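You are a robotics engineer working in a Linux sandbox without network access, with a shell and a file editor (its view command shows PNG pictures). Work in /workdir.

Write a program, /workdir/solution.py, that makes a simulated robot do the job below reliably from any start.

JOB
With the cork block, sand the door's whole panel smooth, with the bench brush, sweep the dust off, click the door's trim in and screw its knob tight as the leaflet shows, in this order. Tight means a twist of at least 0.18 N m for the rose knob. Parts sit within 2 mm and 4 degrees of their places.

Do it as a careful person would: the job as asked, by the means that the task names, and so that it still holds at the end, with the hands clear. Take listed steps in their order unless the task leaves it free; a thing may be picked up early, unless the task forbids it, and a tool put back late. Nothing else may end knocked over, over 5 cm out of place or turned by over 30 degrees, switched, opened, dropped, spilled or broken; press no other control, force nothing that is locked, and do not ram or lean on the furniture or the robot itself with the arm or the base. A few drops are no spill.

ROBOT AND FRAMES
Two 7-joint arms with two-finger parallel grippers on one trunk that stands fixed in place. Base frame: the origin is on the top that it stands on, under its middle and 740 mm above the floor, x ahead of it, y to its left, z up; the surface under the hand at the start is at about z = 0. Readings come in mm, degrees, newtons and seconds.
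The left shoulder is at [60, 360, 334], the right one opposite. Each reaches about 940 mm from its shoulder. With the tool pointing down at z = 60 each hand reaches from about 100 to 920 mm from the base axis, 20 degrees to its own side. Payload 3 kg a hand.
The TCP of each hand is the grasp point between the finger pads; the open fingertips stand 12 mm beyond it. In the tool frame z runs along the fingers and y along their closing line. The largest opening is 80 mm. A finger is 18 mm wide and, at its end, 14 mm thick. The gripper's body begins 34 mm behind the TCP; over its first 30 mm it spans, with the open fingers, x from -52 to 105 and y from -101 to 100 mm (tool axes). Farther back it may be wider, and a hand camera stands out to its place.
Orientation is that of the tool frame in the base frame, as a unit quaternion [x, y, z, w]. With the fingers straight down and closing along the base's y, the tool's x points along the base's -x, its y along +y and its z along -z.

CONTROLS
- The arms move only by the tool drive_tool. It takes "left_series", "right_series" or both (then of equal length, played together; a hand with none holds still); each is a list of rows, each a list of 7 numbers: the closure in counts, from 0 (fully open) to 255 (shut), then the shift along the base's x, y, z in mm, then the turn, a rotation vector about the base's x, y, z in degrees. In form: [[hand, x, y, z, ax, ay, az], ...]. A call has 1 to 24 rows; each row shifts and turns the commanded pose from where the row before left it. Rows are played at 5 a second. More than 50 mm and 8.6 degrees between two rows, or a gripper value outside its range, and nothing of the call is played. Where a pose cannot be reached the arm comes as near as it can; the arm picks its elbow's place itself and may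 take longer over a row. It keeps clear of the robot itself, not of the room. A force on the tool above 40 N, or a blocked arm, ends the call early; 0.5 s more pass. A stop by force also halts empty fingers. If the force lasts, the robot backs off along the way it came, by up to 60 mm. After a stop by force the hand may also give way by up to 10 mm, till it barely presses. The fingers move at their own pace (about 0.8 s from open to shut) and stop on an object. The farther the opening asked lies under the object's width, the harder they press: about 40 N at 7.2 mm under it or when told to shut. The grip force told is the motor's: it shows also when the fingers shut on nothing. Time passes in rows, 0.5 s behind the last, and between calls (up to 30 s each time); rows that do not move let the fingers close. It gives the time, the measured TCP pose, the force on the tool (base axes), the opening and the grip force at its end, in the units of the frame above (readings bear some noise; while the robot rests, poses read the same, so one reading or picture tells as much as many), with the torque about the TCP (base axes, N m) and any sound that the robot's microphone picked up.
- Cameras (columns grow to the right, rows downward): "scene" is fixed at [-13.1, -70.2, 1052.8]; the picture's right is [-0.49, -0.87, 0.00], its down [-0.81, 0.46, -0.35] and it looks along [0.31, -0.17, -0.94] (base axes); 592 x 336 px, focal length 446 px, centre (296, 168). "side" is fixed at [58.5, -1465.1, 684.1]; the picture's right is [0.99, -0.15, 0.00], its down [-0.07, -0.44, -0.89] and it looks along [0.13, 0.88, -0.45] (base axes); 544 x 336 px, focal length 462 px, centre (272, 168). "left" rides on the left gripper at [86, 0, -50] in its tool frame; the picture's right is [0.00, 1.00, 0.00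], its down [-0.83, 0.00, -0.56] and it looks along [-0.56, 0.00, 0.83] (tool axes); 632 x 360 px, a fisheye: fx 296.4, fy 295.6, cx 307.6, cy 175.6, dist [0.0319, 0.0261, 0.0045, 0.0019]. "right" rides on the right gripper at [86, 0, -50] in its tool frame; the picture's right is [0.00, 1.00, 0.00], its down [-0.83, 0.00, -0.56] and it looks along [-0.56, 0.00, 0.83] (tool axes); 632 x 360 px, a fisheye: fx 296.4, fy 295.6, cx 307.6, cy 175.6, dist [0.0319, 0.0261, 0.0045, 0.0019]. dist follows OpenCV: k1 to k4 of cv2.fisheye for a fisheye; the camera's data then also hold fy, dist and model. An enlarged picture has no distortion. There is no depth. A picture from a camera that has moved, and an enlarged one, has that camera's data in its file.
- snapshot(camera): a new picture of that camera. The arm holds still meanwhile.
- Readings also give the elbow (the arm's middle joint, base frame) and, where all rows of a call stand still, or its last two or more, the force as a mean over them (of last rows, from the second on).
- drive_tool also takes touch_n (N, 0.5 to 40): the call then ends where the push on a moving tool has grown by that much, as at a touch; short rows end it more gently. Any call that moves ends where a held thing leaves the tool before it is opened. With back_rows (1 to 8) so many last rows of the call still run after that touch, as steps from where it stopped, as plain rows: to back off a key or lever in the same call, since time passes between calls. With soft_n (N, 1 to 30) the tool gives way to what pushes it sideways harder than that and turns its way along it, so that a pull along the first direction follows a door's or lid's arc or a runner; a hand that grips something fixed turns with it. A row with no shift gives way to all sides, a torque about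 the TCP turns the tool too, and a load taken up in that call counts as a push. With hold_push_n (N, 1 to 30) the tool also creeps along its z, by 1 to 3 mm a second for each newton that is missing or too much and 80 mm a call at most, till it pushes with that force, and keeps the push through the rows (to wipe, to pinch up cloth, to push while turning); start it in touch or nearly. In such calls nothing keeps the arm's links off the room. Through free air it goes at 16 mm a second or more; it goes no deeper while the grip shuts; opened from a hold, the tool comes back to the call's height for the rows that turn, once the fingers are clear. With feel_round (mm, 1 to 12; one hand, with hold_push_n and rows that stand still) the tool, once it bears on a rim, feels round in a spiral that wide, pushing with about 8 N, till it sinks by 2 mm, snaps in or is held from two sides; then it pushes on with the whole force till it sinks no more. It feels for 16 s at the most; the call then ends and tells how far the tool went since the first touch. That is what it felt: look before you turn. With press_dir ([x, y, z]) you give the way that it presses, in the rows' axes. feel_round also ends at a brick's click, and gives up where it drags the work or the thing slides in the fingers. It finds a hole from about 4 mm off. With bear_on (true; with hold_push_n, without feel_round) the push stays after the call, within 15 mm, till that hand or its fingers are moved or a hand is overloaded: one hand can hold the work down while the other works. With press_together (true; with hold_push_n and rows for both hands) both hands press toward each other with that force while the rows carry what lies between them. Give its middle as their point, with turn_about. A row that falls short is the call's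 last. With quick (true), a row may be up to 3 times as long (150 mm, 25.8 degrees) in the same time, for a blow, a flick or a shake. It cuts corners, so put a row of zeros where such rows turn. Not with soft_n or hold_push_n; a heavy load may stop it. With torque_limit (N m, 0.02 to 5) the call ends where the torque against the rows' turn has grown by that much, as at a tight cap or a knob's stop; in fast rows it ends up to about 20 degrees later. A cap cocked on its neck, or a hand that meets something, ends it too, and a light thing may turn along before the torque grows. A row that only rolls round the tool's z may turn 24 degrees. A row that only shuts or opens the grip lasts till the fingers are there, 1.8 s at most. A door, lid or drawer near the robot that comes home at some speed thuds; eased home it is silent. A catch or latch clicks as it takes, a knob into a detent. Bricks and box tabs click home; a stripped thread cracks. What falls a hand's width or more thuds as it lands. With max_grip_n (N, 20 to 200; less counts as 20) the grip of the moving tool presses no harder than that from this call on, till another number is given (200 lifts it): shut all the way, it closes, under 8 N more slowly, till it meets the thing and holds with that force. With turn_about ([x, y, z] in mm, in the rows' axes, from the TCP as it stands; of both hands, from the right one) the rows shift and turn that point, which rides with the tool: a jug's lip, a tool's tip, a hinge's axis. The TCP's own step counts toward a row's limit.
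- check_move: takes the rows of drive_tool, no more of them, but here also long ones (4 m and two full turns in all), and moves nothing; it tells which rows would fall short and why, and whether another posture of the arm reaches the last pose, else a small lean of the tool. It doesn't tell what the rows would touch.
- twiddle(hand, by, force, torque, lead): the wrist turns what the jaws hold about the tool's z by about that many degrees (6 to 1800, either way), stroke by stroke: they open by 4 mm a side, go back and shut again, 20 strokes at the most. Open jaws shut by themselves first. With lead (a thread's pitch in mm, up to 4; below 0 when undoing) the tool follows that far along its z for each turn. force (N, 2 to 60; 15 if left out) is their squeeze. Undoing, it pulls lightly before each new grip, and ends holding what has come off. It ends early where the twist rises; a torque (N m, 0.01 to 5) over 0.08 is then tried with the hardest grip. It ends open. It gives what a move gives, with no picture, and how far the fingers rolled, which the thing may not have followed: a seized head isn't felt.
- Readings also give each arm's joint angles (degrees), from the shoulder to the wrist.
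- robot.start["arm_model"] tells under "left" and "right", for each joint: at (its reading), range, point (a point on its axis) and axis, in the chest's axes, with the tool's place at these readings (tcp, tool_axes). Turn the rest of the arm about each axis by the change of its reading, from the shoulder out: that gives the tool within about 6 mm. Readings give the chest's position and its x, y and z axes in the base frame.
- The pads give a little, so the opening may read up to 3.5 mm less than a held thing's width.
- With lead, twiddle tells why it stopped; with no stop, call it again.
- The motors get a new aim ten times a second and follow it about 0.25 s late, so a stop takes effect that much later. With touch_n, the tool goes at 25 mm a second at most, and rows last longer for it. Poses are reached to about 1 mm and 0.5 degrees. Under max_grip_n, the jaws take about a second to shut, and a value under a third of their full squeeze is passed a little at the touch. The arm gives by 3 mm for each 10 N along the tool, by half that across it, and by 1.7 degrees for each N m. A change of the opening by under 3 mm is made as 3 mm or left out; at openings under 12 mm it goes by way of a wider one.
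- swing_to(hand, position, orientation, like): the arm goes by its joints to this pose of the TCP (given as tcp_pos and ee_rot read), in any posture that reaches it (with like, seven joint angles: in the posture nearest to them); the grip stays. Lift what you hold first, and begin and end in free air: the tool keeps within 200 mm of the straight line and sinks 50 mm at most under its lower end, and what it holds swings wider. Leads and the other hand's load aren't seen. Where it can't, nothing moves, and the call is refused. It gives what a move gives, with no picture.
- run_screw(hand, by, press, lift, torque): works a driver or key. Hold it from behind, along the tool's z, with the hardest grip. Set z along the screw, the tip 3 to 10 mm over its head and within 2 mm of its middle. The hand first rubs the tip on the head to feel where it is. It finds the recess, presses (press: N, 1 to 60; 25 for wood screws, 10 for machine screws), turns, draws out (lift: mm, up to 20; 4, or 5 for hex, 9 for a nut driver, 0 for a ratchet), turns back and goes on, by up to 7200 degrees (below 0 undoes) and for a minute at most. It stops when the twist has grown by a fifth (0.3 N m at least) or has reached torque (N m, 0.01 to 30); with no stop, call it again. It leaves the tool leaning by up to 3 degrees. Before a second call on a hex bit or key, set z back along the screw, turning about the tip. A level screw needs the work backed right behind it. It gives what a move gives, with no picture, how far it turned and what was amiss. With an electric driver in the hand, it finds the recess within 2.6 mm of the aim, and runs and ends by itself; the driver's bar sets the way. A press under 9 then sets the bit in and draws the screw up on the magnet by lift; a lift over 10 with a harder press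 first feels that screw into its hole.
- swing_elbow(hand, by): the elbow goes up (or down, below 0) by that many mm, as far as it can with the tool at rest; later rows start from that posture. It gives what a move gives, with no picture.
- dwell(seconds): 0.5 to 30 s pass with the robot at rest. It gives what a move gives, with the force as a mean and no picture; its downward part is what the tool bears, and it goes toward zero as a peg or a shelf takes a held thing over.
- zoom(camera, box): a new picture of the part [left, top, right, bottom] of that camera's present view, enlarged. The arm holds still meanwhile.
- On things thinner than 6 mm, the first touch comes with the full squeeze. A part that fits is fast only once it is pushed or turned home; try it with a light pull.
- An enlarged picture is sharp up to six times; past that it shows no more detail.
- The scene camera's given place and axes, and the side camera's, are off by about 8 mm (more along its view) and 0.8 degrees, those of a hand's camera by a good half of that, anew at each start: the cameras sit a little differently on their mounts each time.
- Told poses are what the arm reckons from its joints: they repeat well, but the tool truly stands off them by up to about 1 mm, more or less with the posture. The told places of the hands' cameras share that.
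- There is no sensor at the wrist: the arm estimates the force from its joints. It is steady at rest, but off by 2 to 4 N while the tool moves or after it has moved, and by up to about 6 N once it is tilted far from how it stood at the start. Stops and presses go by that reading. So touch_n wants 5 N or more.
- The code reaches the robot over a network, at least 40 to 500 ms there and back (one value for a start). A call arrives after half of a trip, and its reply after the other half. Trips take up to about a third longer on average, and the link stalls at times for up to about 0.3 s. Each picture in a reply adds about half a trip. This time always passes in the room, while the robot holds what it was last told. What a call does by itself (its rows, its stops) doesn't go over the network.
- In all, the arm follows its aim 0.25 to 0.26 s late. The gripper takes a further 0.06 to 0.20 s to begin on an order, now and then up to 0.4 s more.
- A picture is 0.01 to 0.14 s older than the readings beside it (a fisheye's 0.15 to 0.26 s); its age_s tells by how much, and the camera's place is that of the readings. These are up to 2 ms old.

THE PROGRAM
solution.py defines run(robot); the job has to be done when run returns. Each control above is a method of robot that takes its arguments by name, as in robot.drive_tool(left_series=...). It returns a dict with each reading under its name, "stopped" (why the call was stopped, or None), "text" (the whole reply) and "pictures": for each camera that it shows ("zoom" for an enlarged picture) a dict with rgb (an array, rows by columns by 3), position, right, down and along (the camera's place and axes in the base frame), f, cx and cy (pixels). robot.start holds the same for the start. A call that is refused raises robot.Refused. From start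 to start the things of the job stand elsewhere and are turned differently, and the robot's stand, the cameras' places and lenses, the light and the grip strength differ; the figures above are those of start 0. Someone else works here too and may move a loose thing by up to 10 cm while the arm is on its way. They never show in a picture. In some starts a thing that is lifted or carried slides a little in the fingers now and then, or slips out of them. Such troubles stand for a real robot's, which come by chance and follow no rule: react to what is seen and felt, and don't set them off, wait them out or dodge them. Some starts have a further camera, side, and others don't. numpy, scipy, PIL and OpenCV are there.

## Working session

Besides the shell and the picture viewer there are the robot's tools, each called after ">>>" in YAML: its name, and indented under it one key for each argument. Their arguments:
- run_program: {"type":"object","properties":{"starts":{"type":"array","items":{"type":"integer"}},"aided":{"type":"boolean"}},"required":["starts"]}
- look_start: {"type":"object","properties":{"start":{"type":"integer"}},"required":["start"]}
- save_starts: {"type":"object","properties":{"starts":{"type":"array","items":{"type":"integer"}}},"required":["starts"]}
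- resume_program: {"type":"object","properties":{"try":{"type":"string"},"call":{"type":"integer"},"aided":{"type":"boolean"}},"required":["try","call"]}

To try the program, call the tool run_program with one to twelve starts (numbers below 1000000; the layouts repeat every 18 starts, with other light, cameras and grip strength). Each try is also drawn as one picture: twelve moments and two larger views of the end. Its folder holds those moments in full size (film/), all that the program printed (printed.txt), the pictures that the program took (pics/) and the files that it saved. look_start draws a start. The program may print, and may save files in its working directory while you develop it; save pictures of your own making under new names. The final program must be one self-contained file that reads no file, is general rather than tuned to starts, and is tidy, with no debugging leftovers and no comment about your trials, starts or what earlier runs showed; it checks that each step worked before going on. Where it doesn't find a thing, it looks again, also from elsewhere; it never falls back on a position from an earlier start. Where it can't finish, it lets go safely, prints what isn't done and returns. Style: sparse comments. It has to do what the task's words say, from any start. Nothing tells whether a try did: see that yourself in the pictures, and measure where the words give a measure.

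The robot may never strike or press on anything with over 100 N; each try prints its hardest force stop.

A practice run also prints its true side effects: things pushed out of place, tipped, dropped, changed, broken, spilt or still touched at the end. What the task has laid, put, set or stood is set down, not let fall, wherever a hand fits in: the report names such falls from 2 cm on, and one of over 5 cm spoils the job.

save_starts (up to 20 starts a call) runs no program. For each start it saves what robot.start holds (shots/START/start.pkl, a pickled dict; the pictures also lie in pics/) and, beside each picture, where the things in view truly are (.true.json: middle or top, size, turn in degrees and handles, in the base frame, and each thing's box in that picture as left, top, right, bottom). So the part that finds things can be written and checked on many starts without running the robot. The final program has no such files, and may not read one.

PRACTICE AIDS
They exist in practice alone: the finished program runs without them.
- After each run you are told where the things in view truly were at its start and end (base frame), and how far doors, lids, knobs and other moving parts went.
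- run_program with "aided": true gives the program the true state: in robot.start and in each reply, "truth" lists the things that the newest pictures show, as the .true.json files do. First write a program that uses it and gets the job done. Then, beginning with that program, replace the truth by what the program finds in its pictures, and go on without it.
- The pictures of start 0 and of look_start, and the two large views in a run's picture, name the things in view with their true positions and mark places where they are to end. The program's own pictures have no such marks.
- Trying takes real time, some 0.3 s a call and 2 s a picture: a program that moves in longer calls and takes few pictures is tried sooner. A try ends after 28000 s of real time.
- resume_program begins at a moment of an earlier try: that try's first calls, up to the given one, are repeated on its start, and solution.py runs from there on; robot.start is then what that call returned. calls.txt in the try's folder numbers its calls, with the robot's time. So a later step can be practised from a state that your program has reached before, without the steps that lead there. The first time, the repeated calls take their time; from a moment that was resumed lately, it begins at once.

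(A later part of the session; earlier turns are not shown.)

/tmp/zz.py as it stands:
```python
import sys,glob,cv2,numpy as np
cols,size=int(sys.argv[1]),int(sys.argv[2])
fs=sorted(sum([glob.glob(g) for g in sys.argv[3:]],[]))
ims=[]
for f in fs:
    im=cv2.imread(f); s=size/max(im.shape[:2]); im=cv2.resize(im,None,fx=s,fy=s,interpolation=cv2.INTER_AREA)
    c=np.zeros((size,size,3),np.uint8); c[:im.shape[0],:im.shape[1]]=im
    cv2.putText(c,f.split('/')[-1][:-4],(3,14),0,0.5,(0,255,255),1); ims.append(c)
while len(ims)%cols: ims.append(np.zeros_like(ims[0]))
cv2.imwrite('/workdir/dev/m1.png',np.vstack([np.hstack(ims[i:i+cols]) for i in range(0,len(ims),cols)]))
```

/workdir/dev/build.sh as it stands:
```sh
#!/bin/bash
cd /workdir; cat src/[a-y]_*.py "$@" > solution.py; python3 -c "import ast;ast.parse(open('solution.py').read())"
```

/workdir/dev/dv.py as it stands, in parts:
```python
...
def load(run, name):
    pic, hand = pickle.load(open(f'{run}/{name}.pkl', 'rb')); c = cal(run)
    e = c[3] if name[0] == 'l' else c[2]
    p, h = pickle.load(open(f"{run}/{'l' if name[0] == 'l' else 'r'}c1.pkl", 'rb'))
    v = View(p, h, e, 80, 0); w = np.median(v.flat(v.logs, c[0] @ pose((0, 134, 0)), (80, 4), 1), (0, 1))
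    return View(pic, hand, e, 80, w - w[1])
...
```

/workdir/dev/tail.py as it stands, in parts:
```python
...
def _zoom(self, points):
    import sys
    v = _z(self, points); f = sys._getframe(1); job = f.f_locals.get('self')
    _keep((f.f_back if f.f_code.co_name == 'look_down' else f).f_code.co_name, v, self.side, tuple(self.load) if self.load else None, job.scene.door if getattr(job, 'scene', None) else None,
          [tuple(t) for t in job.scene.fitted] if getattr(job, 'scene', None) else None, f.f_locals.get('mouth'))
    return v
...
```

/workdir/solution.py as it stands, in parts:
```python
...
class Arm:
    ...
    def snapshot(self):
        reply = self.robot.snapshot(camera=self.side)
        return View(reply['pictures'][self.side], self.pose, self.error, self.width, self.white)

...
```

>>> run_program:
  starts: [82,83,84,85,86,87,88,89,93,94,95,99]

```text
start 82: the program ran to its end; ended at 1005 s after 467 calls; force stops 2, the hardest at 40 N; side effects: none; picture: runs/068_start82/film.png
truly, at the start (base frame, mm): cork block middle [283.0, -570.0, 20.0], turned -8.0 degrees; rough door paint middle [335.0, -284.0, 31.0], turned -90.0 degrees; bench brush middle [287.0, -666.0, 25.0], turned 8.0 degrees; door dust middle [335.0, -284.0, 31.0], turned -90.0 degrees; leaf backplate middle [434.0, -651.0, 6.0], turned -72.0 degrees; corner rose middle [391.0, 89.0, 10.0], turned -82.0 degrees; corner rose middle [403.0, 34.0, 10.0], turned -92.0 degrees; corner rose middle [506.0, 121.0, 10.0], turned -72.0 degrees; corner rose middle [497.0, 48.0, 10.0], turned -86.0 degrees; long beading strip middle [313.0, -58.0, 8.0], turned 3.0 degrees; long beading strip middle [401.0, -11.0, 8.0], turned 2.0 degrees; short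 beading strip middle [228.0, 35.0, 8.0], turned -114.0 degrees; short beading strip middle [281.0, 105.0, 8.0], turned -78.0 degrees; rose knob middle [479.0, -571.0, 33.0], turned -81.0 degrees; door leaflet middle [591.0, -301.0, 133.0], turned -85.0 degrees; knob holder middle [479.0, -571.0, 13.0], turned -81.0 degrees
truly, at the end (base frame, mm): cork block middle [283.0, -570.0, 20.0], turned -8.0 degrees; rough door paint middle [335.0, -284.0, 31.0], turned -90.0 degrees; bench brush middle [288.0, -667.0, 25.0], turned 7.0 degrees; door dust middle [335.0, -284.0, 31.0], turned -90.0 degrees; leaf backplate middle [335.0, -447.0, 30.0], turned -90.0 degrees; corner rose middle [409.0, -172.0, 35.0], turned -90.0 degrees; corner rose middle [261.0, -172.0, 35.0], turned -90.0 degrees; corner rose middle [409.0, -396.0, 35.0], turned -90.0 degrees; corner rose middle [261.0, -396.0, 35.0], turned -90.0 degrees; long beading strip middle [261.0, -284.0, 33.0], turned -90.0 degrees; long beading strip middle [409.0, -284.0, 33.0], turned -90.0 degrees; short beading strip middle [335.0, -396.0, 33.0], turned -90.0 degrees; short beading strip middle [335.0, -172.0, 33.0], turned -90.0 degrees; rose knob middle [335.0, -447.0, 43.0], turned -103.0 degrees; foam roller middle [385.0, 570.0, 50.0], turned 0.0 degrees; rose sleeve middle [285.0, 670.0, 48.0], turned 0.0 degrees
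The job is done.

start 83: the program ran to its end; ended at 895 s after 470 calls; force stops 2, the hardest at 40 N; side effects: none; picture: runs/068_start83/film.png
truly, at the start (base frame, mm): cork block middle [231.0, -572.0, 20.0], turned -6.0 degrees; rough door paint middle [335.0, -284.0, 31.0], turned -90.0 degrees; bench brush middle [300.0, -681.0, 25.0], turned -9.0 degrees; door dust middle [335.0, -284.0, 31.0], turned -90.0 degrees; leaf backplate middle [504.0, -604.0, 6.0], turned -75.0 degrees; corner rose middle [257.0, 48.0, 10.0], turned -71.0 degrees; corner rose middle [366.0, 44.0, 10.0], turned -86.0 degrees; corner rose middle [533.0, 105.0, 10.0], turned -113.0 degrees; corner rose middle [533.0, -11.0, 10.0], turned -58.0 degrees; long beading strip middle [367.0, -64.0, 8.0], turned -6.0 degrees; long beading strip middle [341.0, -13.0, 8.0], turned -5.0 degrees; short beading strip middle [175.0, -56.0, 8.0], turned -70.0 degrees; short beading strip middle [161.0, 106.0, 8.0], turned -98.0 degrees; rose knob middle [401.0, -581.0, 33.0], turned -82.0 degrees; knob holder middle [401.0, -581.0, 13.0], turned -82.0 degrees; door leaflet middle [583.0, -328.0, 133.0], turned -88.0 degrees
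truly, at the end (base frame, mm): cork block middle [231.0, -572.0, 20.0], turned -6.0 degrees; rough door paint middle [335.0, -284.0, 31.0], turned -90.0 degrees; bench brush middle [300.0, -681.0, 25.0], turned -8.0 degrees; door dust middle [335.0, -284.0, 31.0], turned -90.0 degrees; leaf backplate middle [335.0, -447.0, 30.0], turned -90.0 degrees; corner rose middle [261.0, -172.0, 35.0], turned -90.0 degrees; corner rose middle [409.0, -396.0, 35.0], turned -90.0 degrees; corner rose middle [409.0, -172.0, 35.0], turned -89.0 degrees; corner rose middle [261.0, -396.0, 35.0], turned -90.0 degrees; long beading strip middle [409.0, -284.0, 33.0], turned -90.0 degrees; long beading strip middle [261.0, -284.0, 33.0], turned -90.0 degrees; short beading strip middle [335.0, -396.0, 33.0], turned -90.0 degrees; short beading strip middle [335.0, -172.0, 33.0], turned -90.0 degrees; rose knob middle [335.0, -447.0, 43.0], turned -104.0 degrees; foam roller middle [385.0, 570.0, 50.0], turned 0.0 degrees; knob holder middle [401.0, -581.0, 13.0], turned -82.0 degrees
The job is done.

start 84: the program ran to its end; ended at 1148 s after 535 calls; force stops 2, the hardest at 40 N; side effects: none; picture: runs/068_start84/film.png
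truly, at the start (base frame, mm): cork block middle [173.0, -580.0, 20.0], turned -4.0 degrees; rough door paint middle [335.0, -284.0, 31.0], turned -90.0 degrees; bench brush middle [291.0, -654.0, 25.0], turned 12.0 degrees; door dust middle [335.0, -284.0, 31.0], turned -90.0 degrees; leaf backplate middle [353.0, -556.0, 6.0], turned -72.0 degrees; corner rose middle [313.0, 52.0, 10.0], turned -96.0 degrees; corner rose middle [430.0, -13.0, 10.0], turned -97.0 degrees; corner rose middle [505.0, 104.0, 10.0], turned -60.0 degrees; corner rose middle [505.0, -18.0, 10.0], turned -76.0 degrees; long beading strip middle [344.0, -63.0, 8.0], turned 3.0 degrees; long beading strip middle [299.0, -4.0, 8.0], turned 3.0 degrees; short beading strip middle [189.0, 54.0, 8.0], turned -82.0 degrees; short beading strip middle [264.0, 126.0, 8.0], turned -95.0 degrees; rose knob middle [480.0, -562.0, 33.0], turned -91.0 degrees; door leaflet middle [576.0, -306.0, 133.0], turned -90.0 degrees; knob holder middle [480.0, -562.0, 13.0], turned -91.0 degrees
truly, at the end (base frame, mm): cork block middle [173.0, -580.0, 20.0], turned -5.0 degrees; rough door paint middle [335.0, -284.0, 31.0], turned -90.0 degrees; bench brush middle [292.0, -653.0, 25.0], turned 12.0 degrees; door dust middle [335.0, -284.0, 31.0], turned -90.0 degrees; leaf backplate middle [335.0, -447.0, 30.0], turned -90.0 degrees; corner rose middle [261.0, -396.0, 35.0], turned -90.0 degrees; corner rose middle [261.0, -172.0, 35.0], turned -90.0 degrees; corner rose middle [409.0, -172.0, 35.0], turned -90.0 degrees; corner rose middle [409.0, -396.0, 35.0], turned -90.0 degrees; long beading strip middle [261.0, -284.0, 33.0], turned -90.0 degrees; long beading strip middle [409.0, -284.0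, 33.0], turned -90.0 degrees; short beading strip middle [335.0, -396.0, 33.0], turned -90.0 degrees; short beading strip middle [335.0, -172.0, 33.0], turned -90.0 degrees; rose knob middle [335.0, -447.0, 43.0], turned -115.0 degrees; foam roller middle [385.0, 570.0, 50.0], turned 0.0 degrees; rose sleeve middle [285.0, 670.0, 48.0], turned 0.0 degrees
Trouble: the brush slipped out of the fingers
The job is done.

start 85: the program ran to its end; ended at 1058 s after 480 calls; force stops 2, the hardest at 40 N; side effects: none; picture: runs/068_start85/film.png
truly, at the start (base frame, mm): cork block middle [242.0, -591.0, 20.0], turned -5.0 degrees; rough door paint middle [335.0, -284.0, 31.0], turned -90.0 degrees; bench brush middle [405.0, -577.0, 25.0], turned 28.0 degrees; door dust middle [335.0, -284.0, 31.0], turned -90.0 degrees; leaf backplate middle [493.0, -676.0, 6.0], turned -98.0 degrees; corner rose middle [313.0, 97.0, 10.0], turned -107.0 degrees; corner rose middle [395.0, 70.0, 10.0], turned -121.0 degrees; corner rose middle [486.0, 106.0, 10.0], turned -100.0 degrees; corner rose middle [447.0, 44.0, 10.0], turned -92.0 degrees; long beading strip middle [367.0, -66.0, 8.0], turned 2.0 degrees; long beading strip middle [369.0, -18.0, 8.0], turned -8.0 degrees; short beading strip middle [174.0, 3.0, 8.0], turned -112.0 degrees; short beading strip middle [197.0, 61.0, 8.0], turned -90.0 degrees; rose knob middle [527.0, -487.0, 33.0], turned -99.0 degrees; door leaflet middle [587.0, -199.0, 133.0], turned -92.0 degrees; thumb nut middle [365.0, 165.0, 7.0], turned 0.0 degrees
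truly, at the end (base frame, mm): cork block middle [243.0, -591.0, 20.0], turned -5.0 degrees; rough door paint middle [335.0, -284.0, 31.0], turned -90.0 degrees; bench brush middle [362.0, -657.0, 25.0], turned 30.0 degrees; door dust middle [335.0, -284.0, 31.0], turned -90.0 degrees; leaf backplate middle [335.0, -447.0, 30.0], turned -90.0 degrees; corner rose middle [261.0, -396.0, 35.0], turned -90.0 degrees; corner rose middle [261.0, -172.0, 35.0], turned -90.0 degrees; corner rose middle [409.0, -172.0, 35.0], turned -90.0 degrees; corner rose middle [409.0, -396.0, 35.0], turned -90.0 degrees; long beading strip middle [409.0, -284.0, 33.0], turned -90.0 degrees; long beading strip middle [261.0, -284.0, 33.0], turned -90.0 degrees; short beading strip middle [335.0, -172.0, 33.0], turned -90.0 degrees; short beading strip middle [335.0, -396.0, 33.0], turned -90.0 degrees; rose knob middle [335.0, -447.0, 43.0], turned -125.0 degrees; foam roller middle [385.0, 570.0, 50.0], turned 0.0 degrees; ribbed sleeve middle [395.0, 670.0, 48.0], turned 0.0 degrees
Trouble: the fingers did not close on the brush
The job is done.

start 86: the program ran to its end; ended at 966 s after 495 calls; force stops 2, the hardest at 40 N; side effects: none; picture: runs/068_start86/film.png
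truly, at the start (base frame, mm): cork block middle [203.0, -561.0, 20.0], turned -5.0 degrees; rough door paint middle [335.0, -284.0, 31.0], turned -90.0 degrees; bench brush middle [313.0, -670.0, 25.0], turned -19.0 degrees; door dust middle [335.0, -284.0, 31.0], turned -90.0 degrees; leaf backplate middle [451.0, -676.0, 6.0], turned -79.0 degrees; corner rose middle [319.0, 89.0, 10.0], turned -79.0 degrees; corner rose middle [379.0, 82.0, 10.0], turned -94.0 degrees; corner rose middle [457.0, 113.0, 10.0], turned -94.0 degrees; corner rose middle [456.0, 31.0, 10.0], turned -100.0 degrees; long beading strip middle [326.0, -79.0, 8.0], turned 0.0 degrees; long beading strip middle [367.0, -26.0, 8.0], turned 7.0 degrees; short beading strip middle [184.0, -6.0, 8.0], turned -119.0 degrees; short beading strip middle [222.0, 83.0, 8.0], turned -92.0 degrees; rose knob middle [555.0, -563.0, 33.0], turned -123.0 degrees; door leaflet middle [591.0, -199.0, 133.0], turned -90.0 degrees; knob holder middle [555.0, -563.0, 13.0], turned -123.0 degrees
truly, at the end (base frame, mm): cork block middle [204.0, -561.0, 20.0], turned -5.0 degrees; rough door paint middle [335.0, -284.0, 31.0], turned -90.0 degrees; bench brush middle [314.0, -669.0, 25.0], turned -19.0 degrees; door dust middle [335.0, -284.0, 31.0], turned -90.0 degrees; leaf backplate middle [335.0, -447.0, 30.0], turned -90.0 degrees; corner rose middle [261.0, -396.0, 35.0], turned -90.0 degrees; corner rose middle [261.0, -172.0, 35.0], turned -90.0 degrees; corner rose middle [409.0, -396.0, 35.0], turned -90.0 degrees; corner rose middle [409.0, -172.0, 35.0], turned -90.0 degrees; long beading strip middle [409.0, -284.0, 33.0], turned -90.0 degrees; long beading strip middle [261.0, -284.0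, 33.0], turned -90.0 degrees; short beading strip middle [335.0, -172.0, 33.0], turned -90.0 degrees; short beading strip middle [335.0, -396.0, 33.0], turned -90.0 degrees; rose knob middle [335.0, -447.0, 43.0], turned -146.0 degrees; foam roller middle [385.0, 570.0, 50.0], turned 0.0 degrees; rose sleeve middle [285.0, 670.0, 48.0], turned 0.0 degrees
Trouble: the rose slipped out of the fingers
The job is done.

start 87: the program ran to its end; ended at 936 s after 467 calls; force stops 1, the hardest at 40 N; side effects: none; picture: runs/068_start87/film.png
truly, at the start (base frame, mm): cork block middle [359.0, -586.0, 20.0], turned -10.0 degrees; rough door paint middle [335.0, -284.0, 31.0], turned -90.0 degrees; bench brush middle [258.0, -682.0, 25.0], turned 0.0 degrees; door dust middle [335.0, -284.0, 31.0], turned -90.0 degrees; leaf backplate middle [487.0, -644.0, 6.0], turned -98.0 degrees; corner rose middle [368.0, 89.0, 10.0], turned -82.0 degrees; corner rose middle [382.0, 15.0, 10.0], turned -71.0 degrees; corner rose middle [544.0, -6.0, 10.0], turned -119.0 degrees; corner rose middle [426.0, 79.0, 10.0], turned -72.0 degrees; long beading strip middle [287.0, -75.0, 8.0], turned 9.0 degrees; long beading strip middle [247.0, -17.0, 8.0], turned -6.0 degrees; short beading strip middle [241.0, 43.0, 8.0], turned -91.0 degrees; short beading strip middle [204.0, 109.0, 8.0], turned -100.0 degrees; rose knob middle [486.0, -576.0, 33.0], turned -103.0 degrees; knob holder middle [486.0, -576.0, 13.0], turned -103.0 degrees; door leaflet middle [577.0, -288.0, 133.0], turned -88.0 degrees
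truly, at the end (base frame, mm): cork block middle [358.0, -588.0, 20.0], turned -10.0 degrees; rough door paint middle [335.0, -284.0, 31.0], turned -90.0 degrees; bench brush middle [258.0, -683.0, 25.0], turned 0.0 degrees; door dust middle [335.0, -284.0, 31.0], turned -90.0 degrees; leaf backplate middle [335.0, -447.0, 30.0], turned -90.0 degrees; corner rose middle [409.0, -172.0, 35.0], turned -90.0 degrees; corner rose middle [261.0, -396.0, 35.0], turned -90.0 degrees; corner rose middle [261.0, -172.0, 35.0], turned -90.0 degrees; corner rose middle [409.0, -396.0, 35.0], turned -90.0 degrees; long beading strip middle [409.0, -284.0, 33.0], turned -90.0 degrees; long beading strip middle [261.0, -284.0, 33.0], turned -90.0 degrees; short beading strip middle [335.0, -396.0, 33.0], turned -90.0 degrees; short beading strip middle [335.0, -172.0, 33.0], turned -90.0 degrees; rose knob middle [335.0, -447.0, 43.0], turned -133.0 degrees; foam roller middle [385.0, 570.0, 50.0], turned 0.0 degrees; rose sleeve middle [285.0, 670.0, 48.0], turned 0.0 degrees
The job is done.

start 88: the program ran to its end; ended at 985 s after 528 calls; force stops 3, the hardest at 40 N; side effects: none; picture: runs/068_start88/film.png
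truly, at the start (base frame, mm): cork block middle [307.0, -575.0, 20.0], turned -2.0 degrees; rough door paint middle [335.0, -284.0, 31.0], turned -90.0 degrees; bench brush middle [270.0, -669.0, 25.0], turned 14.0 degrees; door dust middle [335.0, -284.0, 31.0], turned -90.0 degrees; leaf backplate middle [520.0, -655.0, 6.0], turned -125.0 degrees; corner rose middle [375.0, 115.0, 10.0], turned -91.0 degrees; corner rose middle [390.0, 49.0, 10.0], turned -59.0 degrees; corner rose middle [554.0, 107.0, 10.0], turned -92.0 degrees; corner rose middle [544.0, 38.0, 10.0], turned -98.0 degrees; long beading strip middle [279.0, -75.0, 8.0], turned -4.0 degrees; long beading strip middle [386.0, -16.0, 8.0], turned -5.0 degrees; short beading strip middle [265.0, 42.0, 8.0], turned -94.0 degrees; short beading strip middle [258.0, 107.0, 8.0], turned -110.0 degrees; rose knob middle [413.0, -580.0, 33.0], turned -94.0 degrees; door leaflet middle [590.0, -367.0, 133.0], turned -88.0 degrees; knob holder middle [413.0, -580.0, 13.0], turned -94.0 degrees
truly, at the end (base frame, mm): cork block middle [307.0, -576.0, 20.0], turned -2.0 degrees; rough door paint middle [335.0, -284.0, 31.0], turned -90.0 degrees; bench brush middle [271.0, -670.0, 25.0], turned 13.0 degrees; door dust middle [335.0, -284.0, 31.0], turned -90.0 degrees; leaf backplate middle [335.0, -447.0, 30.0], turned 90.0 degrees; corner rose middle [261.0, -172.0, 35.0], turned -90.0 degrees; corner rose middle [261.0, -396.0, 35.0], turned -90.0 degrees; corner rose middle [409.0, -172.0, 35.0], turned -90.0 degrees; corner rose middle [409.0, -396.0, 35.0], turned -90.0 degrees; long beading strip middle [409.0, -284.0, 33.0], turned -90.0 degrees; long beading strip middle [261.0, -284.0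, 33.0], turned -90.0 degrees; short beading strip middle [335.0, -396.0, 33.0], turned -90.0 degrees; short beading strip middle [335.0, -172.0, 33.0], turned -90.0 degrees; rose knob middle [335.0, -447.0, 43.0], turned -113.0 degrees; foam roller middle [385.0, 570.0, 50.0], turned 0.0 degrees; rose sleeve middle [285.0, 670.0, 48.0], turned 0.0 degrees
Trouble: the rose slipped out of the fingers
The job is done.

start 89: the program ran to its end; ended at 967 s after 466 calls; force stops 1, the hardest at 40 N; side effects: none; picture: runs/068_start89/film.png
truly, at the start (base frame, mm): cork block middle [384.0, -557.0, 20.0], turned 1.0 degrees; rough door paint middle [335.0, -284.0, 31.0], turned -90.0 degrees; bench brush middle [278.0, -671.0, 25.0], turned 9.0 degrees; door dust middle [335.0, -284.0, 31.0], turned -90.0 degrees; leaf backplate middle [521.0, -631.0, 6.0], turned -102.0 degrees; corner rose middle [385.0, 106.0, 10.0], turned -99.0 degrees; corner rose middle [388.0, 55.0, 10.0], turned -80.0 degrees; corner rose middle [537.0, 116.0, 10.0], turned -67.0 degrees; corner rose middle [554.0, 30.0, 10.0], turned -110.0 degrees; long beading strip middle [322.0, -74.0, 8.0], turned 4.0 degrees; long beading strip middle [281.0, -18.0, 8.0], turned -2.0 degrees; short beading strip middle [264.0, 56.0, 8.0], turned -92.0 degrees; short beading strip middle [264.0, 116.0, 8.0], turned -97.0 degrees; rose knob middle [546.0, -531.0, 33.0], turned -122.0 degrees; door leaflet middle [608.0, -221.0, 133.0], turned -88.0 degrees; knob holder middle [546.0, -531.0, 13.0], turned -122.0 degrees
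truly, at the end (base frame, mm): cork block middle [385.0, -560.0, 20.0], turned 0.0 degrees; rough door paint middle [335.0, -284.0, 31.0], turned -90.0 degrees; bench brush middle [279.0, -672.0, 25.0], turned 9.0 degrees; door dust middle [335.0, -284.0, 31.0], turned -90.0 degrees; leaf backplate middle [335.0, -447.0, 30.0], turned -90.0 degrees; corner rose middle [261.0, -396.0, 35.0], turned -180.0 degrees; corner rose middle [409.0, -396.0, 35.0], turned -90.0 degrees; corner rose middle [261.0, -172.0, 35.0], turned -90.0 degrees; corner rose middle [409.0, -172.0, 35.0], turned -90.0 degrees; long beading strip middle [409.0, -284.0, 33.0], turned -90.0 degrees; long beading strip middle [261.0, -284.0, 33.0], turned -90.0 degrees; short beading strip middle [335.0, -396.0, 33.0], turned -90.0 degrees; short beading strip middle [335.0, -172.0, 33.0], turned -90.0 degrees; rose knob middle [335.0, -447.0, 43.0], turned -143.0 degrees; foam roller middle [385.0, 570.0, 50.0], turned 0.0 degrees; rose sleeve middle [285.0, 670.0, 48.0], turned 0.0 degrees
The job is done.

start 93: the program ran to its end; ended at 1183 s after 562 calls; force stops 1, the hardest at 40 N; side effects: none; picture: runs/068_start93/film.png
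truly, at the start (base frame, mm): cork block middle [208.0, -550.0, 20.0], turned -24.0 degrees; rough door paint middle [335.0, -284.0, 31.0], turned -90.0 degrees; bench brush middle [245.0, -667.0, 25.0], turned 16.0 degrees; door dust middle [335.0, -284.0, 31.0], turned -90.0 degrees; leaf backplate middle [365.0, -677.0, 6.0], turned -83.0 degrees; corner rose middle [391.0, 91.0, 10.0], turned -95.0 degrees; corner rose middle [383.0, 40.0, 10.0], turned -104.0 degrees; corner rose middle [527.0, -6.0, 10.0], turned -82.0 degrees; corner rose middle [439.0, 38.0, 10.0], turned -60.0 degrees; long beading strip middle [325.0, -73.0, 8.0], turned 2.0 degrees; long beading strip middle [377.0, -12.0, 8.0], turned -3.0 degrees; short beading strip middle [210.0, -5.0, 8.0], turned -112.0 degrees; short beading strip middle [294.0, 79.0, 8.0], turned -56.0 degrees; rose knob middle [514.0, -568.0, 33.0], turned -92.0 degrees; knob holder middle [514.0, -568.0, 13.0], turned -92.0 degrees; door leaflet middle [575.0, -255.0, 133.0], turned -87.0 degrees
truly, at the end (base frame, mm): cork block middle [209.0, -551.0, 20.0], turned -22.0 degrees; rough door paint middle [335.0, -284.0, 31.0], turned -90.0 degrees; bench brush middle [244.0, -667.0, 25.0], turned 15.0 degrees; door dust middle [335.0, -284.0, 31.0], turned -90.0 degrees; leaf backplate middle [335.0, -447.0, 30.0], turned -90.0 degrees; corner rose middle [409.0, -396.0, 35.0], turned -90.0 degrees; corner rose middle [261.0, -172.0, 35.0], turned -91.0 degrees; corner rose middle [409.0, -172.0, 35.0], turned -90.0 degrees; corner rose middle [261.0, -396.0, 35.0], turned -90.0 degrees; long beading strip middle [409.0, -284.0, 33.0], turned -90.0 degrees; long beading strip middle [261.0, -284.0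, 33.0], turned -90.0 degrees; short beading strip middle [335.0, -172.0, 33.0], turned -90.0 degrees; short beading strip middle [335.0, -396.0, 33.0], turned -90.0 degrees; rose knob middle [335.0, -447.0, 43.0], turned -114.0 degrees; foam roller middle [385.0, 570.0, 50.0], turned 0.0 degrees; ribbed sleeve middle [395.0, 670.0, 48.0], turned 0.0 degrees
Trouble: the brush slipped out of the fingers
Trouble: the brush is no longer where it was seen
Trouble: the fingers did not close on the rose
The job is done.

start 94: the program ran to its end; ended at 1430 s after 687 calls; force stops 0; side effects: none; picture: runs/068_start94/film.png
truly, at the start (base frame, mm): cork block middle [178.0, -587.0, 20.0], turned 28.0 degrees; rough door paint middle [335.0, -284.0, 31.0], turned -90.0 degrees; bench brush middle [225.0, -677.0, 25.0], turned -6.0 degrees; door dust middle [335.0, -284.0, 31.0], turned -90.0 degrees; leaf backplate middle [534.0, -641.0, 6.0], turned -66.0 degrees; corner rose middle [369.0, 99.0, 10.0], turned -81.0 degrees; corner rose middle [503.0, 38.0, 10.0], turned -58.0 degrees; corner rose middle [489.0, 100.0, 10.0], turned -61.0 degrees; corner rose middle [427.0, -45.0, 10.0], turned -67.0 degrees; long beading strip middle [264.0, -78.0, 8.0], turned -3.0 degrees; long beading strip middle [292.0, -15.0, 8.0], turned 8.0 degrees; short beading strip middle [264.0, 36.0, 8.0], turned -88.0 degrees; short beading strip middle [239.0, 98.0, 8.0], turned -66.0 degrees; rose knob middle [569.0, -544.0, 33.0], turned -129.0 degrees; knob holder middle [569.0, -544.0, 13.0], turned -129.0 degrees; door leaflet middle [602.0, -209.0, 133.0], turned -90.0 degrees
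truly, at the end (base frame, mm): cork block middle [219.0, -597.0, 20.0], turned 28.0 degrees; rough door paint middle [335.0, -284.0, 31.0], turned -90.0 degrees; bench brush middle [225.0, -677.0, 25.0], turned -6.0 degrees; door dust middle [335.0, -284.0, 31.0], turned -90.0 degrees; leaf backplate middle [335.0, -447.0, 30.0], turned -90.0 degrees; corner rose middle [261.0, -396.0, 35.0], turned -90.0 degrees; corner rose middle [261.0, -172.0, 35.0], turned -90.0 degrees; corner rose middle [409.0, -172.0, 35.0], turned -90.0 degrees; corner rose middle [409.0, -396.0, 35.0], turned -90.0 degrees; long beading strip middle [409.0, -284.0, 33.0], turned -90.0 degrees; long beading strip middle [261.0, -284.0, 33.0], turned -90.0 degrees; short beading strip middle [335.0, -396.0, 33.0], turned -90.0 degrees; short beading strip middle [335.0, -172.0, 33.0], turned -90.0 degrees; rose knob middle [335.0, -447.0, 43.0], turned -157.0 degrees; roller frame middle [325.0, 400.0, 74.0], turned -90.0 degrees; knob holder middle [569.0, -544.0, 13.0], turned -129.0 degrees
Trouble: the rose slipped out of the fingers
Trouble: the rose slipped out of the fingers
Trouble: the long strip slipped out of the fingers
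Trouble: the plate did not go home
The job is done.

start 95: the program ran to its end; ended at 958 s after 486 calls; force stops 2, the hardest at 40 N; side effects: none; picture: runs/068_start95/film.png
truly, at the start (base frame, mm): cork block middle [189.0, -558.0, 20.0], turned -6.0 degrees; rough door paint middle [335.0, -284.0, 31.0], turned -90.0 degrees; bench brush middle [192.0, -659.0, 25.0], turned -9.0 degrees; door dust middle [335.0, -284.0, 31.0], turned -90.0 degrees; leaf backplate middle [360.0, -608.0, 6.0], turned -80.0 degrees; corner rose middle [374.0, 106.0, 10.0], turned -70.0 degrees; corner rose middle [379.0, 51.0, 10.0], turned -84.0 degrees; corner rose middle [581.0, 73.0, 10.0], turned -65.0 degrees; corner rose middle [434.0, 41.0, 10.0], turned -115.0 degrees; long beading strip middle [297.0, -55.0, 8.0], turned 1.0 degrees; long beading strip middle [282.0, -14.0, 8.0], turned 2.0 degrees; short beading strip middle [166.0, 28.0, 8.0], turned -95.0 degrees; short beading strip middle [243.0, 92.0, 8.0], turned -98.0 degrees; rose knob middle [460.0, -581.0, 33.0], turned -88.0 degrees; door leaflet middle [580.0, -227.0, 133.0], turned -92.0 degrees; knob holder middle [460.0, -581.0, 13.0], turned -88.0 degrees
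truly, at the end (base frame, mm): cork block middle [188.0, -560.0, 20.0], turned -6.0 degrees; rough door paint middle [335.0, -284.0, 31.0], turned -90.0 degrees; bench brush middle [193.0, -659.0, 25.0], turned -10.0 degrees; door dust middle [335.0, -284.0, 31.0], turned -90.0 degrees; leaf backplate middle [335.0, -447.0, 30.0], turned -90.0 degrees; corner rose middle [261.0, -172.0, 35.0], turned -90.0 degrees; corner rose middle [409.0, -396.0, 35.0], turned -90.0 degrees; corner rose middle [409.0, -172.0, 35.0], turned 0.0 degrees; corner rose middle [261.0, -396.0, 35.0], turned -90.0 degrees; long beading strip middle [409.0, -284.0, 33.0], turned -90.0 degrees; long beading strip middle [261.0, -284.0, 33.0], turned -90.0 degrees; short beading strip middle [335.0, -172.0, 33.0], turned -90.0 degrees; short beading strip middle [335.0, -396.0, 33.0], turned -90.0 degrees; rose knob middle [335.0, -447.0, 43.0], turned -104.0 degrees; knob holder middle [460.0, -581.0, 13.0], turned -88.0 degrees; roller frame middle [325.0, 400.0, 74.0], turned -90.0 degrees
Trouble: stopped in row 2 (left hand): the force on the tool passed its limit at 40 N (the readings are from after the stop); the commanded pose is now the measured one
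The job is done.

start 99: the program ran to its end; ended at 1061 s after 523 calls; force stops 1, the hardest at 40 N; side effects: none; picture: runs/068_start99/film.png
truly, at the start (base frame, mm): cork block middle [309.0, -590.0, 20.0], turned 17.0 degrees; rough door paint middle [335.0, -284.0, 31.0], turned -90.0 degrees; bench brush middle [161.0, -609.0, 25.0], turned 29.0 degrees; door dust middle [335.0, -284.0, 31.0], turned -90.0 degrees; leaf backplate middle [561.0, -619.0, 6.0], turned -88.0 degrees; corner rose middle [404.0, 117.0, 10.0], turned -91.0 degrees; corner rose middle [353.0, 88.0, 10.0], turned -122.0 degrees; corner rose middle [532.0, 65.0, 10.0], turned -101.0 degrees; corner rose middle [519.0, 11.0, 10.0], turned -68.0 degrees; long beading strip middle [365.0, -73.0, 8.0], turned -5.0 degrees; long beading strip middle [346.0, -13.0, 8.0], turned 4.0 degrees; short beading strip middle [259.0, 36.0, 8.0], turned -92.0 degrees; short beading strip middle [244.0, 90.0, 8.0], turned -76.0 degrees; rose knob middle [496.0, -539.0, 33.0], turned -76.0 degrees; knob holder middle [496.0, -539.0, 13.0], turned -76.0 degrees; door leaflet middle [590.0, -245.0, 133.0], turned -96.0 degrees
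truly, at the end (base frame, mm): cork block middle [310.0, -590.0, 20.0], turned 18.0 degrees; rough door paint middle [335.0, -284.0, 31.0], turned -90.0 degrees; bench brush middle [162.0, -611.0, 25.0], turned 30.0 degrees; door dust middle [335.0, -284.0, 31.0], turned -90.0 degrees; leaf backplate middle [335.0, -447.0, 30.0], turned -90.0 degrees; corner rose middle [261.0, -396.0, 35.0], turned -90.0 degrees; corner rose middle [409.0, -396.0, 35.0], turned -90.0 degrees; corner rose middle [261.0, -172.0, 35.0], turned -90.0 degrees; corner rose middle [409.0, -172.0, 35.0], turned -90.0 degrees; long beading strip middle [409.0, -284.0, 33.0], turned -90.0 degrees; long beading strip middle [261.0, -284.0, 33.0], turned -90.0 degrees; short beading strip middle [335.0, -396.0, 33.0], turned -90.0 degrees; short beading strip middle [335.0, -172.0, 33.0], turned -90.0 degrees; rose knob middle [335.0, -447.0, 43.0], turned -94.0 degrees; knob holder middle [496.0, -539.0, 13.0], turned -76.0 degrees; roller frame middle [325.0, 400.0, 74.0], turned -90.0 degrees
Trouble: the long strip slipped out of the fingers
The job is done.
```

```bash
cd /workdir && python - <<'E'
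import glob,cv2,numpy as np,re
ims=[]
for d in sorted(glob.glob('runs/068_start*')):
    fs=sorted(glob.glob(d+'/pics/*_zoom.png'))
    im=cv2.imread(d+'/film.png'); ims.append((d,fs,im.shape))
print([(d[-2:],len(fs),s) for d,fs,s in ims])
E
ls runs/068_start95/film | head -20; grep -n "stop\|force" runs/068_start95/calls.txt | head; head -3 runs/068_start95/calls.txt; cat runs/068_start95/printed.txt | cut -c1-200
```

```text
[('82', 47, (1000, 1280, 3)), ('83', 47, (1000, 1280, 3)), ('84', 55, (1000, 1280, 3)), ('85', 49, (1000, 1280, 3)), ('86', 53, (1000, 1280, 3)), ('87', 47, (1000, 1280, 3)), ('88', 55, (1000, 1280, 3)), ('89', 47, (1000, 1280, 3)), ('93', 64, (1000, 1280, 3)), ('94', 79, (1000, 1280, 3)), ('95', 48, (1000, 1280, 3)), ('99', 55, (1000, 1280, 3))]
00_0s.png
01_39s.png
02_80s.png
03_104s.png
04_152s.png
05_224s.png
06_312s.png
07_433s.png
08_606s.png
09_713s.png
10_834s.png
11_958s.png
1 1.2 s drive_tool
2 2.4 s drive_tool
3 6.9 s drive_tool
Trouble: stopped in row 2 (left hand): the force on the tool passed its limit at 40 N (the readings are from after the stop); the commanded pose is now the measured one
The job is done.
```

View /workdir/runs/068_start95/film.png

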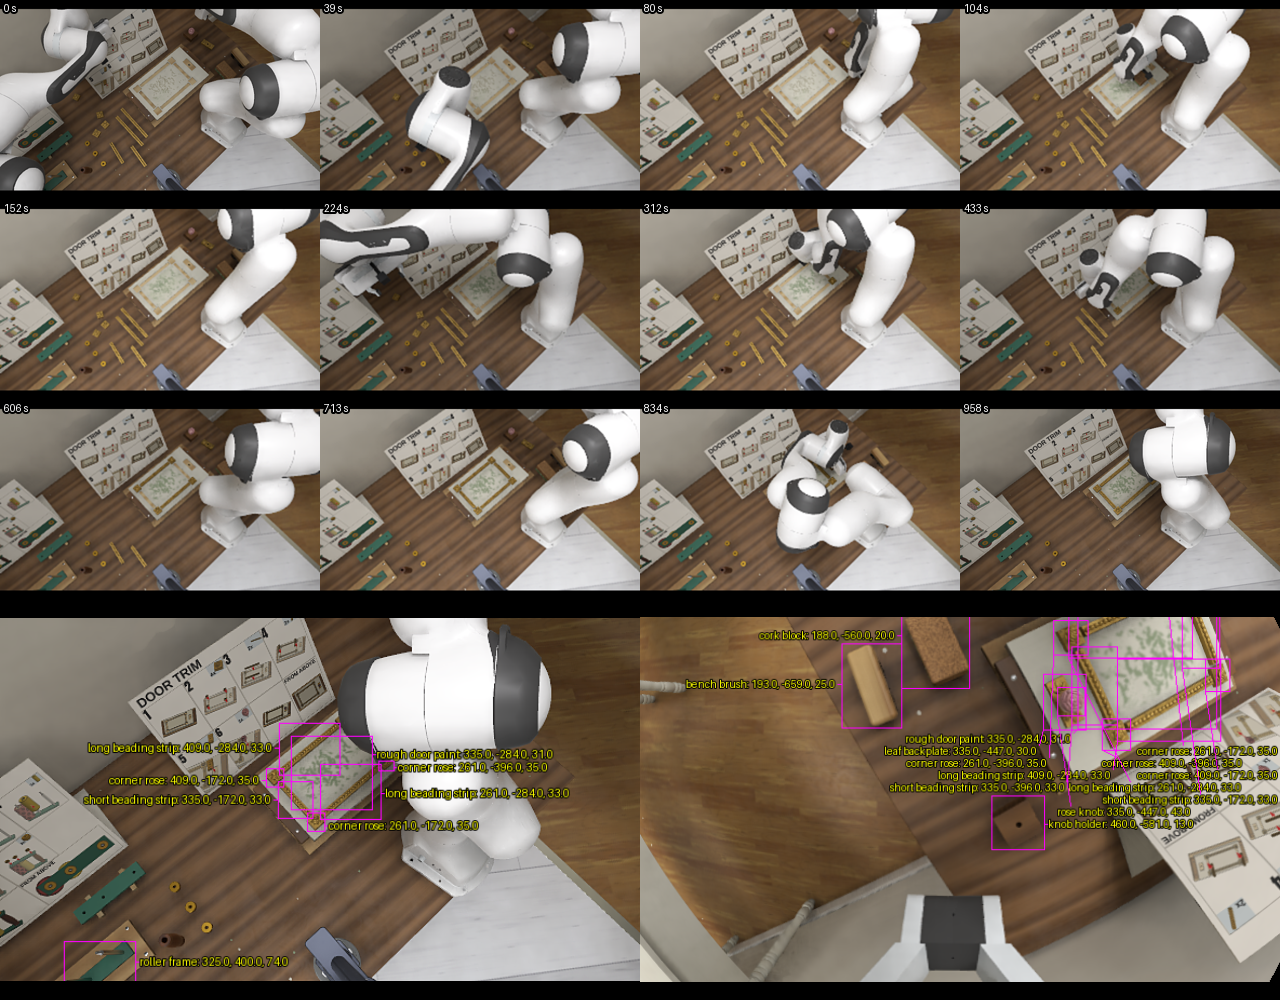

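```bash
cd /workdir && python /tmp/zz.py 10 150 "runs/068_start95/pics/*_zoom.png" && grep -v drive_tool runs/068_start95/calls.txt | awk '{printf "%s:%s:%s ", $1,$2,substr($4,1,2)}'
```

```text
6:11.3:sn 9:14.0:zo 11:15.9:zo 13:18.8:zo 15:20.5:zo 17:25.1:zo 19:26.8:zo 22:31.7:sn 24:38.7:sw 27:42.4:zo 29:44.1:zo 31:47.2:zo 33:49.3:zo 37:61.7:sw 38:62.7:sw 41:65.8:zo 44:72.3:zo 77:145.3:zo 80:151.1:zo 83:157.3:zo 104:210.2:zo 106:216.8:sw 108:217.7:zo 112:225.3:zo 115:231.7:zo 127:252.4:zo 146:283.2:zo 150:291.5:zo 158:305.4:zo 166:320.4:zo 182:347.2:zo 186:355.9:zo 194:368.8:zo 210:397.7:zo 213:404.8:zo 223:422.6:zo 239:448.8:zo 242:459.2:sw 243:462.8:sw 246:468.9:zo 255:484.0:zo 279:522.3:zo 282:528.4:zo 292:545.2:zo 315:599.5:zo 317:608.6:sw 318:612.4:sw 321:618.7:zo 329:632.8:zo 347:664.0:zo 350:670.7:zo 358:683.8:zo 377:716.0:zo 380:721.1:zo 388:733.0:zo 403:764.4:zo 406:769.1:zo 409:774.4:zo 429:817.2:sw 461:889.5:tw 474:922.3:tw 479:940.5:tw 
```

View /workdir/dev/m1.png

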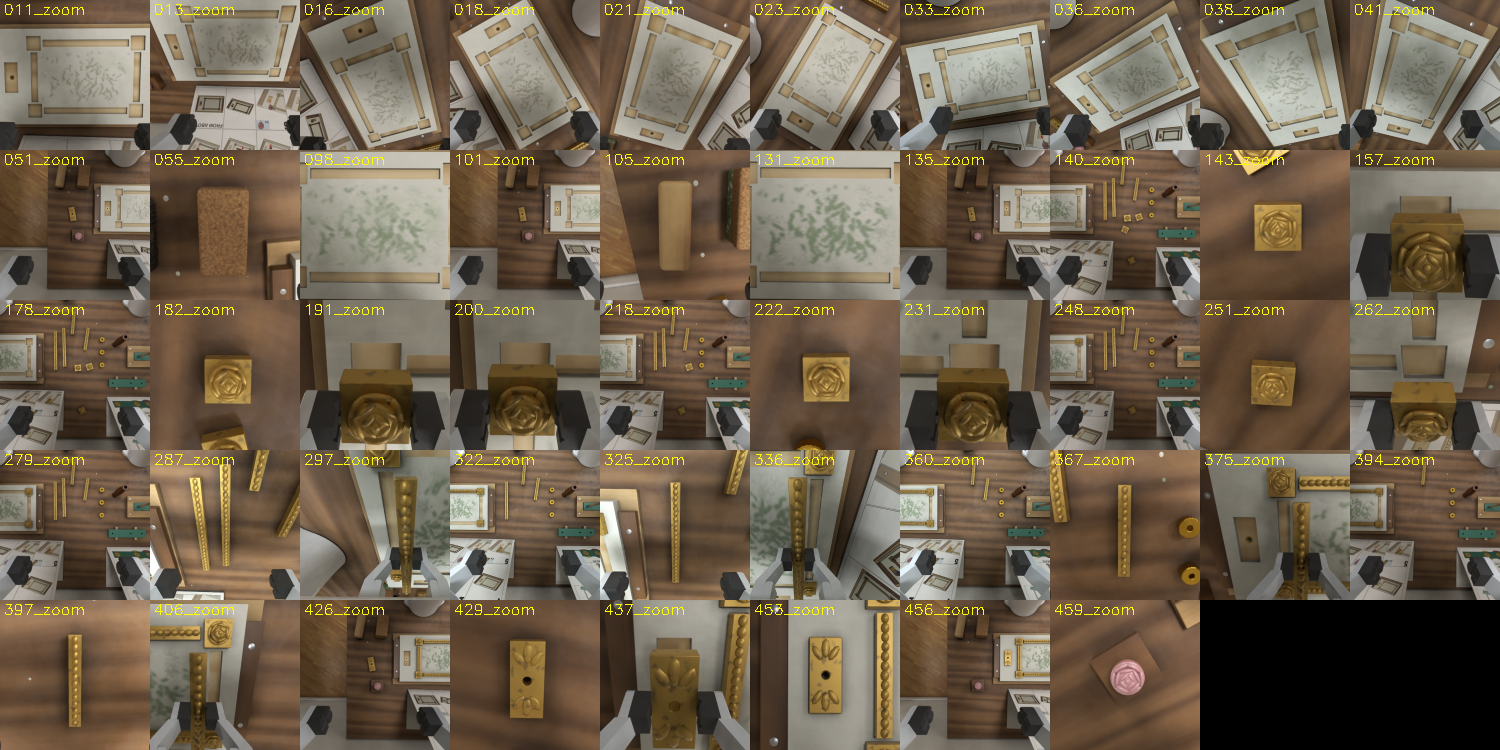

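```bash
cd /workdir && sed -n '255,279p' runs/068_start95/calls.txt | awk '{printf "%s:%s ", $1,$2}'; echo; sed -n '292,316p' runs/068_start95/calls.txt | awk '{printf "%s:%s ", $1,$2}'; cat > /tmp/probe.py <<'E'
def run(robot):
    s = robot.start
    print({k: v for k, v in s.items() if k.startswith('left') or k in ('stopped', 'heard', 'clock')})
    print([(t['name'], t['centre'], t['yaw'], t['tilt']) for t in robot.snapshot(camera='left').get('truth', []) if 'long' in t['name']])
E
cp /tmp/probe.py solution.py
```

```text
255:484.0 256:486.1 257:487.6 258:489.3 259:491.0 260:492.6 261:494.3 262:496.0 263:499.4 264:500.4 265:501.7 266:502.9 267:504.1 268:505.3 269:506.6 270:508.0 271:509.4 272:510.8 273:512.2 274:513.1 275:514.1 276:515.7 277:520.8 278:522.2 279:522.3 
292:545.2 293:547.1 294:548.7 295:550.4 296:552.0 297:553.6 298:555.3 299:558.3 300:575.5 301:577.4 302:578.7 303:579.9 304:580.9 305:582.1 306:583.4 307:584.8 308:586.2 309:587.6 310:589.0 311:590.5 312:596.6 313:598.0 314:599.4 315:599.5 316:605.9 
```

>>> resume_program:
  try: "068_start95"
  call: 311
  aided: true

```text
start 95: the program ran to its end; ended at 591 s after 1 calls; force stops 1, the hardest at 40 N; side effects: none; picture: runs/069_start95/film.png
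truly, at the start (base frame, mm): cork block middle [189.0, -558.0, 20.0], turned -6.0 degrees; rough door paint middle [335.0, -284.0, 31.0], turned -90.0 degrees; bench brush middle [192.0, -659.0, 25.0], turned -9.0 degrees; door dust middle [335.0, -284.0, 31.0], turned -90.0 degrees; leaf backplate middle [360.0, -608.0, 6.0], turned -80.0 degrees; corner rose middle [374.0, 106.0, 10.0], turned -70.0 degrees; corner rose middle [379.0, 51.0, 10.0], turned -84.0 degrees; corner rose middle [581.0, 73.0, 10.0], turned -65.0 degrees; corner rose middle [434.0, 41.0, 10.0], turned -115.0 degrees; long beading strip middle [297.0, -55.0, 8.0], turned 1.0 degrees; long beading strip middle [282.0, -14.0, 8.0], turned 2.0 degrees; short beading strip middle [166.0, 28.0, 8.0], turned -95.0 degrees; short beading strip middle [243.0, 92.0, 8.0], turned -98.0 degrees; rose knob middle [460.0, -581.0, 33.0], turned -88.0 degrees; door leaflet middle [580.0, -227.0, 133.0], turned -92.0 degrees; knob holder middle [460.0, -581.0, 13.0], turned -88.0 degrees
truly, at the end (base frame, mm): cork block middle [188.0, -560.0, 20.0], turned -6.0 degrees; rough door paint middle [335.0, -284.0, 31.0], turned -90.0 degrees; bench brush middle [193.0, -659.0, 25.0], turned -10.0 degrees; door dust middle [335.0, -284.0, 31.0], turned -90.0 degrees; leaf backplate middle [360.0, -608.0, 6.0], turned -80.0 degrees; corner rose middle [261.0, -172.0, 35.0], turned -90.0 degrees; corner rose middle [409.0, -396.0, 35.0], turned -90.0 degrees; corner rose middle [409.0, -172.0, 35.0], turned 0.0 degrees; corner rose middle [261.0, -396.0, 35.0], turned -90.0 degrees; long beading strip middle [409.0, -284.0, 33.0], turned -90.0 degrees; long beading strip middle [261.0, -284.0, 33.0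], turned -90.0 degrees; short beading strip middle [166.0, 28.0, 8.0], turned -95.0 degrees; short beading strip middle [243.0, 92.0, 8.0], turned -98.0 degrees; rose knob middle [460.0, -581.0, 33.0], turned -88.0 degrees; door leaflet middle [580.0, -227.0, 133.0], turned -92.0 degrees; knob holder middle [460.0, -581.0, 13.0], turned -88.0 degrees
{'stopped': None, 'clock': 590.5, 'left_tcp_pos': [409.3, -277.0, 74.9], 'left_ee_rot': [0.704, 0.706, 0.054, -0.054], 'left_contact_force': [-0.8, 0.7, 0.2], 'left_torque': [-0.05, -0.15, -0.06], 'left_grip_width': 0.0, 'left_grasp_force': 31.6, 'left_joint angles': [42.3, 60.2, 30.8, 68.7, -33.4, 67.7, -12.8], 'left_elbow': [260.1, 120.0, 430.0], "left joints allow a turn about the tool's z of": [200.0, -140.0]}
[('long beading strip', [409.0, -284.0, 33.0], -90.0, 0), ('long beading strip', [261.0, -284.0, 33.0], -90.0, 0)]
```

```bash
cd /workdir && dev/build.sh && diff -q solution.py runs/068_start95/solution.py
```

```text
(no output)
```

```bash
cd /workdir && python - <<'E'
import glob,cv2,json,numpy as np
cols=[]
for d in sorted(glob.glob('runs/068_start*')):
    fs=sorted(glob.glob(d+'/pics/*_zoom.png'))
    ins=[f for f in fs[10:] if np.linalg.norm(np.array(json.load(open(f[:-3]+'json'))['position'])-(335,-284,290))<15]
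    ims=[]
    for f in (fs[0],ins[0],ins[-1]):
        im=cv2.resize(cv2.imread(f),(250,250),interpolation=cv2.INTER_AREA)[35:215]; ims.append(im.copy())
    cv2.putText(ims[0],'%s (%d)'%(d[-2:],len(ins)),(3,16),0,0.55,(0,0,255),2); cols.append(np.hstack(ims))
cv2.imwrite('dev/m1.png',np.vstack([np.hstack(cols[i:i+2]) for i in range(0,12,2)]))
E
grep -c twiddle runs/068_start*/calls.txt | tr '\n' ' '; grep -n "#" solution.py | cut -c1-140
```

```text
runs/068_start82/calls.txt:1 runs/068_start83/calls.txt:1 runs/068_start84/calls.txt:2 runs/068_start85/calls.txt:1 runs/068_start86/calls.txt:1 runs/068_start87/calls.txt:1 runs/068_start88/calls.txt:1 runs/068_start89/calls.txt:1 runs/068_start93/calls.txt:1 runs/068_start94/calls.txt:1 runs/068_start95/calls.txt:3 runs/068_start99/calls.txt:3 19:# Length, width and height of each kind of thing; its frame lies in the middle of its underside.
25:# Outlines from above, made of rectangles, of the things that look different once they are tipped over.
30:# The share of a tool's side that its paper or bristles take up.
32:# The knob's radius at several heights, and the tilts at which it can rest: on its stud, its side, its edge and its top.
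36:# The door's frame lies on the middle of its panel; the knob's end is towards -y.
49:# Distances from shoulder to wrist at which the arm meets itself, runs out of elbow and runs out of reach.
53:# Where the bench is looked at, from the door: on its right, on its left, over it, and then elsewhere.
133:        # Bench and door have no yellowness; gold has much of it and the pink knob less than none.
610:        # Trim that lies on its side has a ragged outline where its relief is.
762:        # Pulled sideways, the brush would fall over.
773:# For each kind: how high over its underside the fingertips end, how the hand may be turned and shifted on it,
774:# and the gap between it and each open finger.
851:        # For each kind: where it was first taken from, and how the hand was turned there.
853:        # The kind of the thing that has been touched and is not yet known to lie safely again.
856:    # Getting about
933:    # Looking
1023:    # Taking and putting down
1032:            # A finger has landed on something: note that for the next try, and slip past it with less room.
1082:    # Recovering what has gone astray
1171:        # The stud of a leaning knob touches early when it is tipped further.
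1208:    # Sanding and sweeping
1251:    # Trim
1331:    # Knob
1352:        # The fingers centre the knob only along their closing line.
1372:        # This near the shoulder the hand only points straight down with the elbow swung aside.
```

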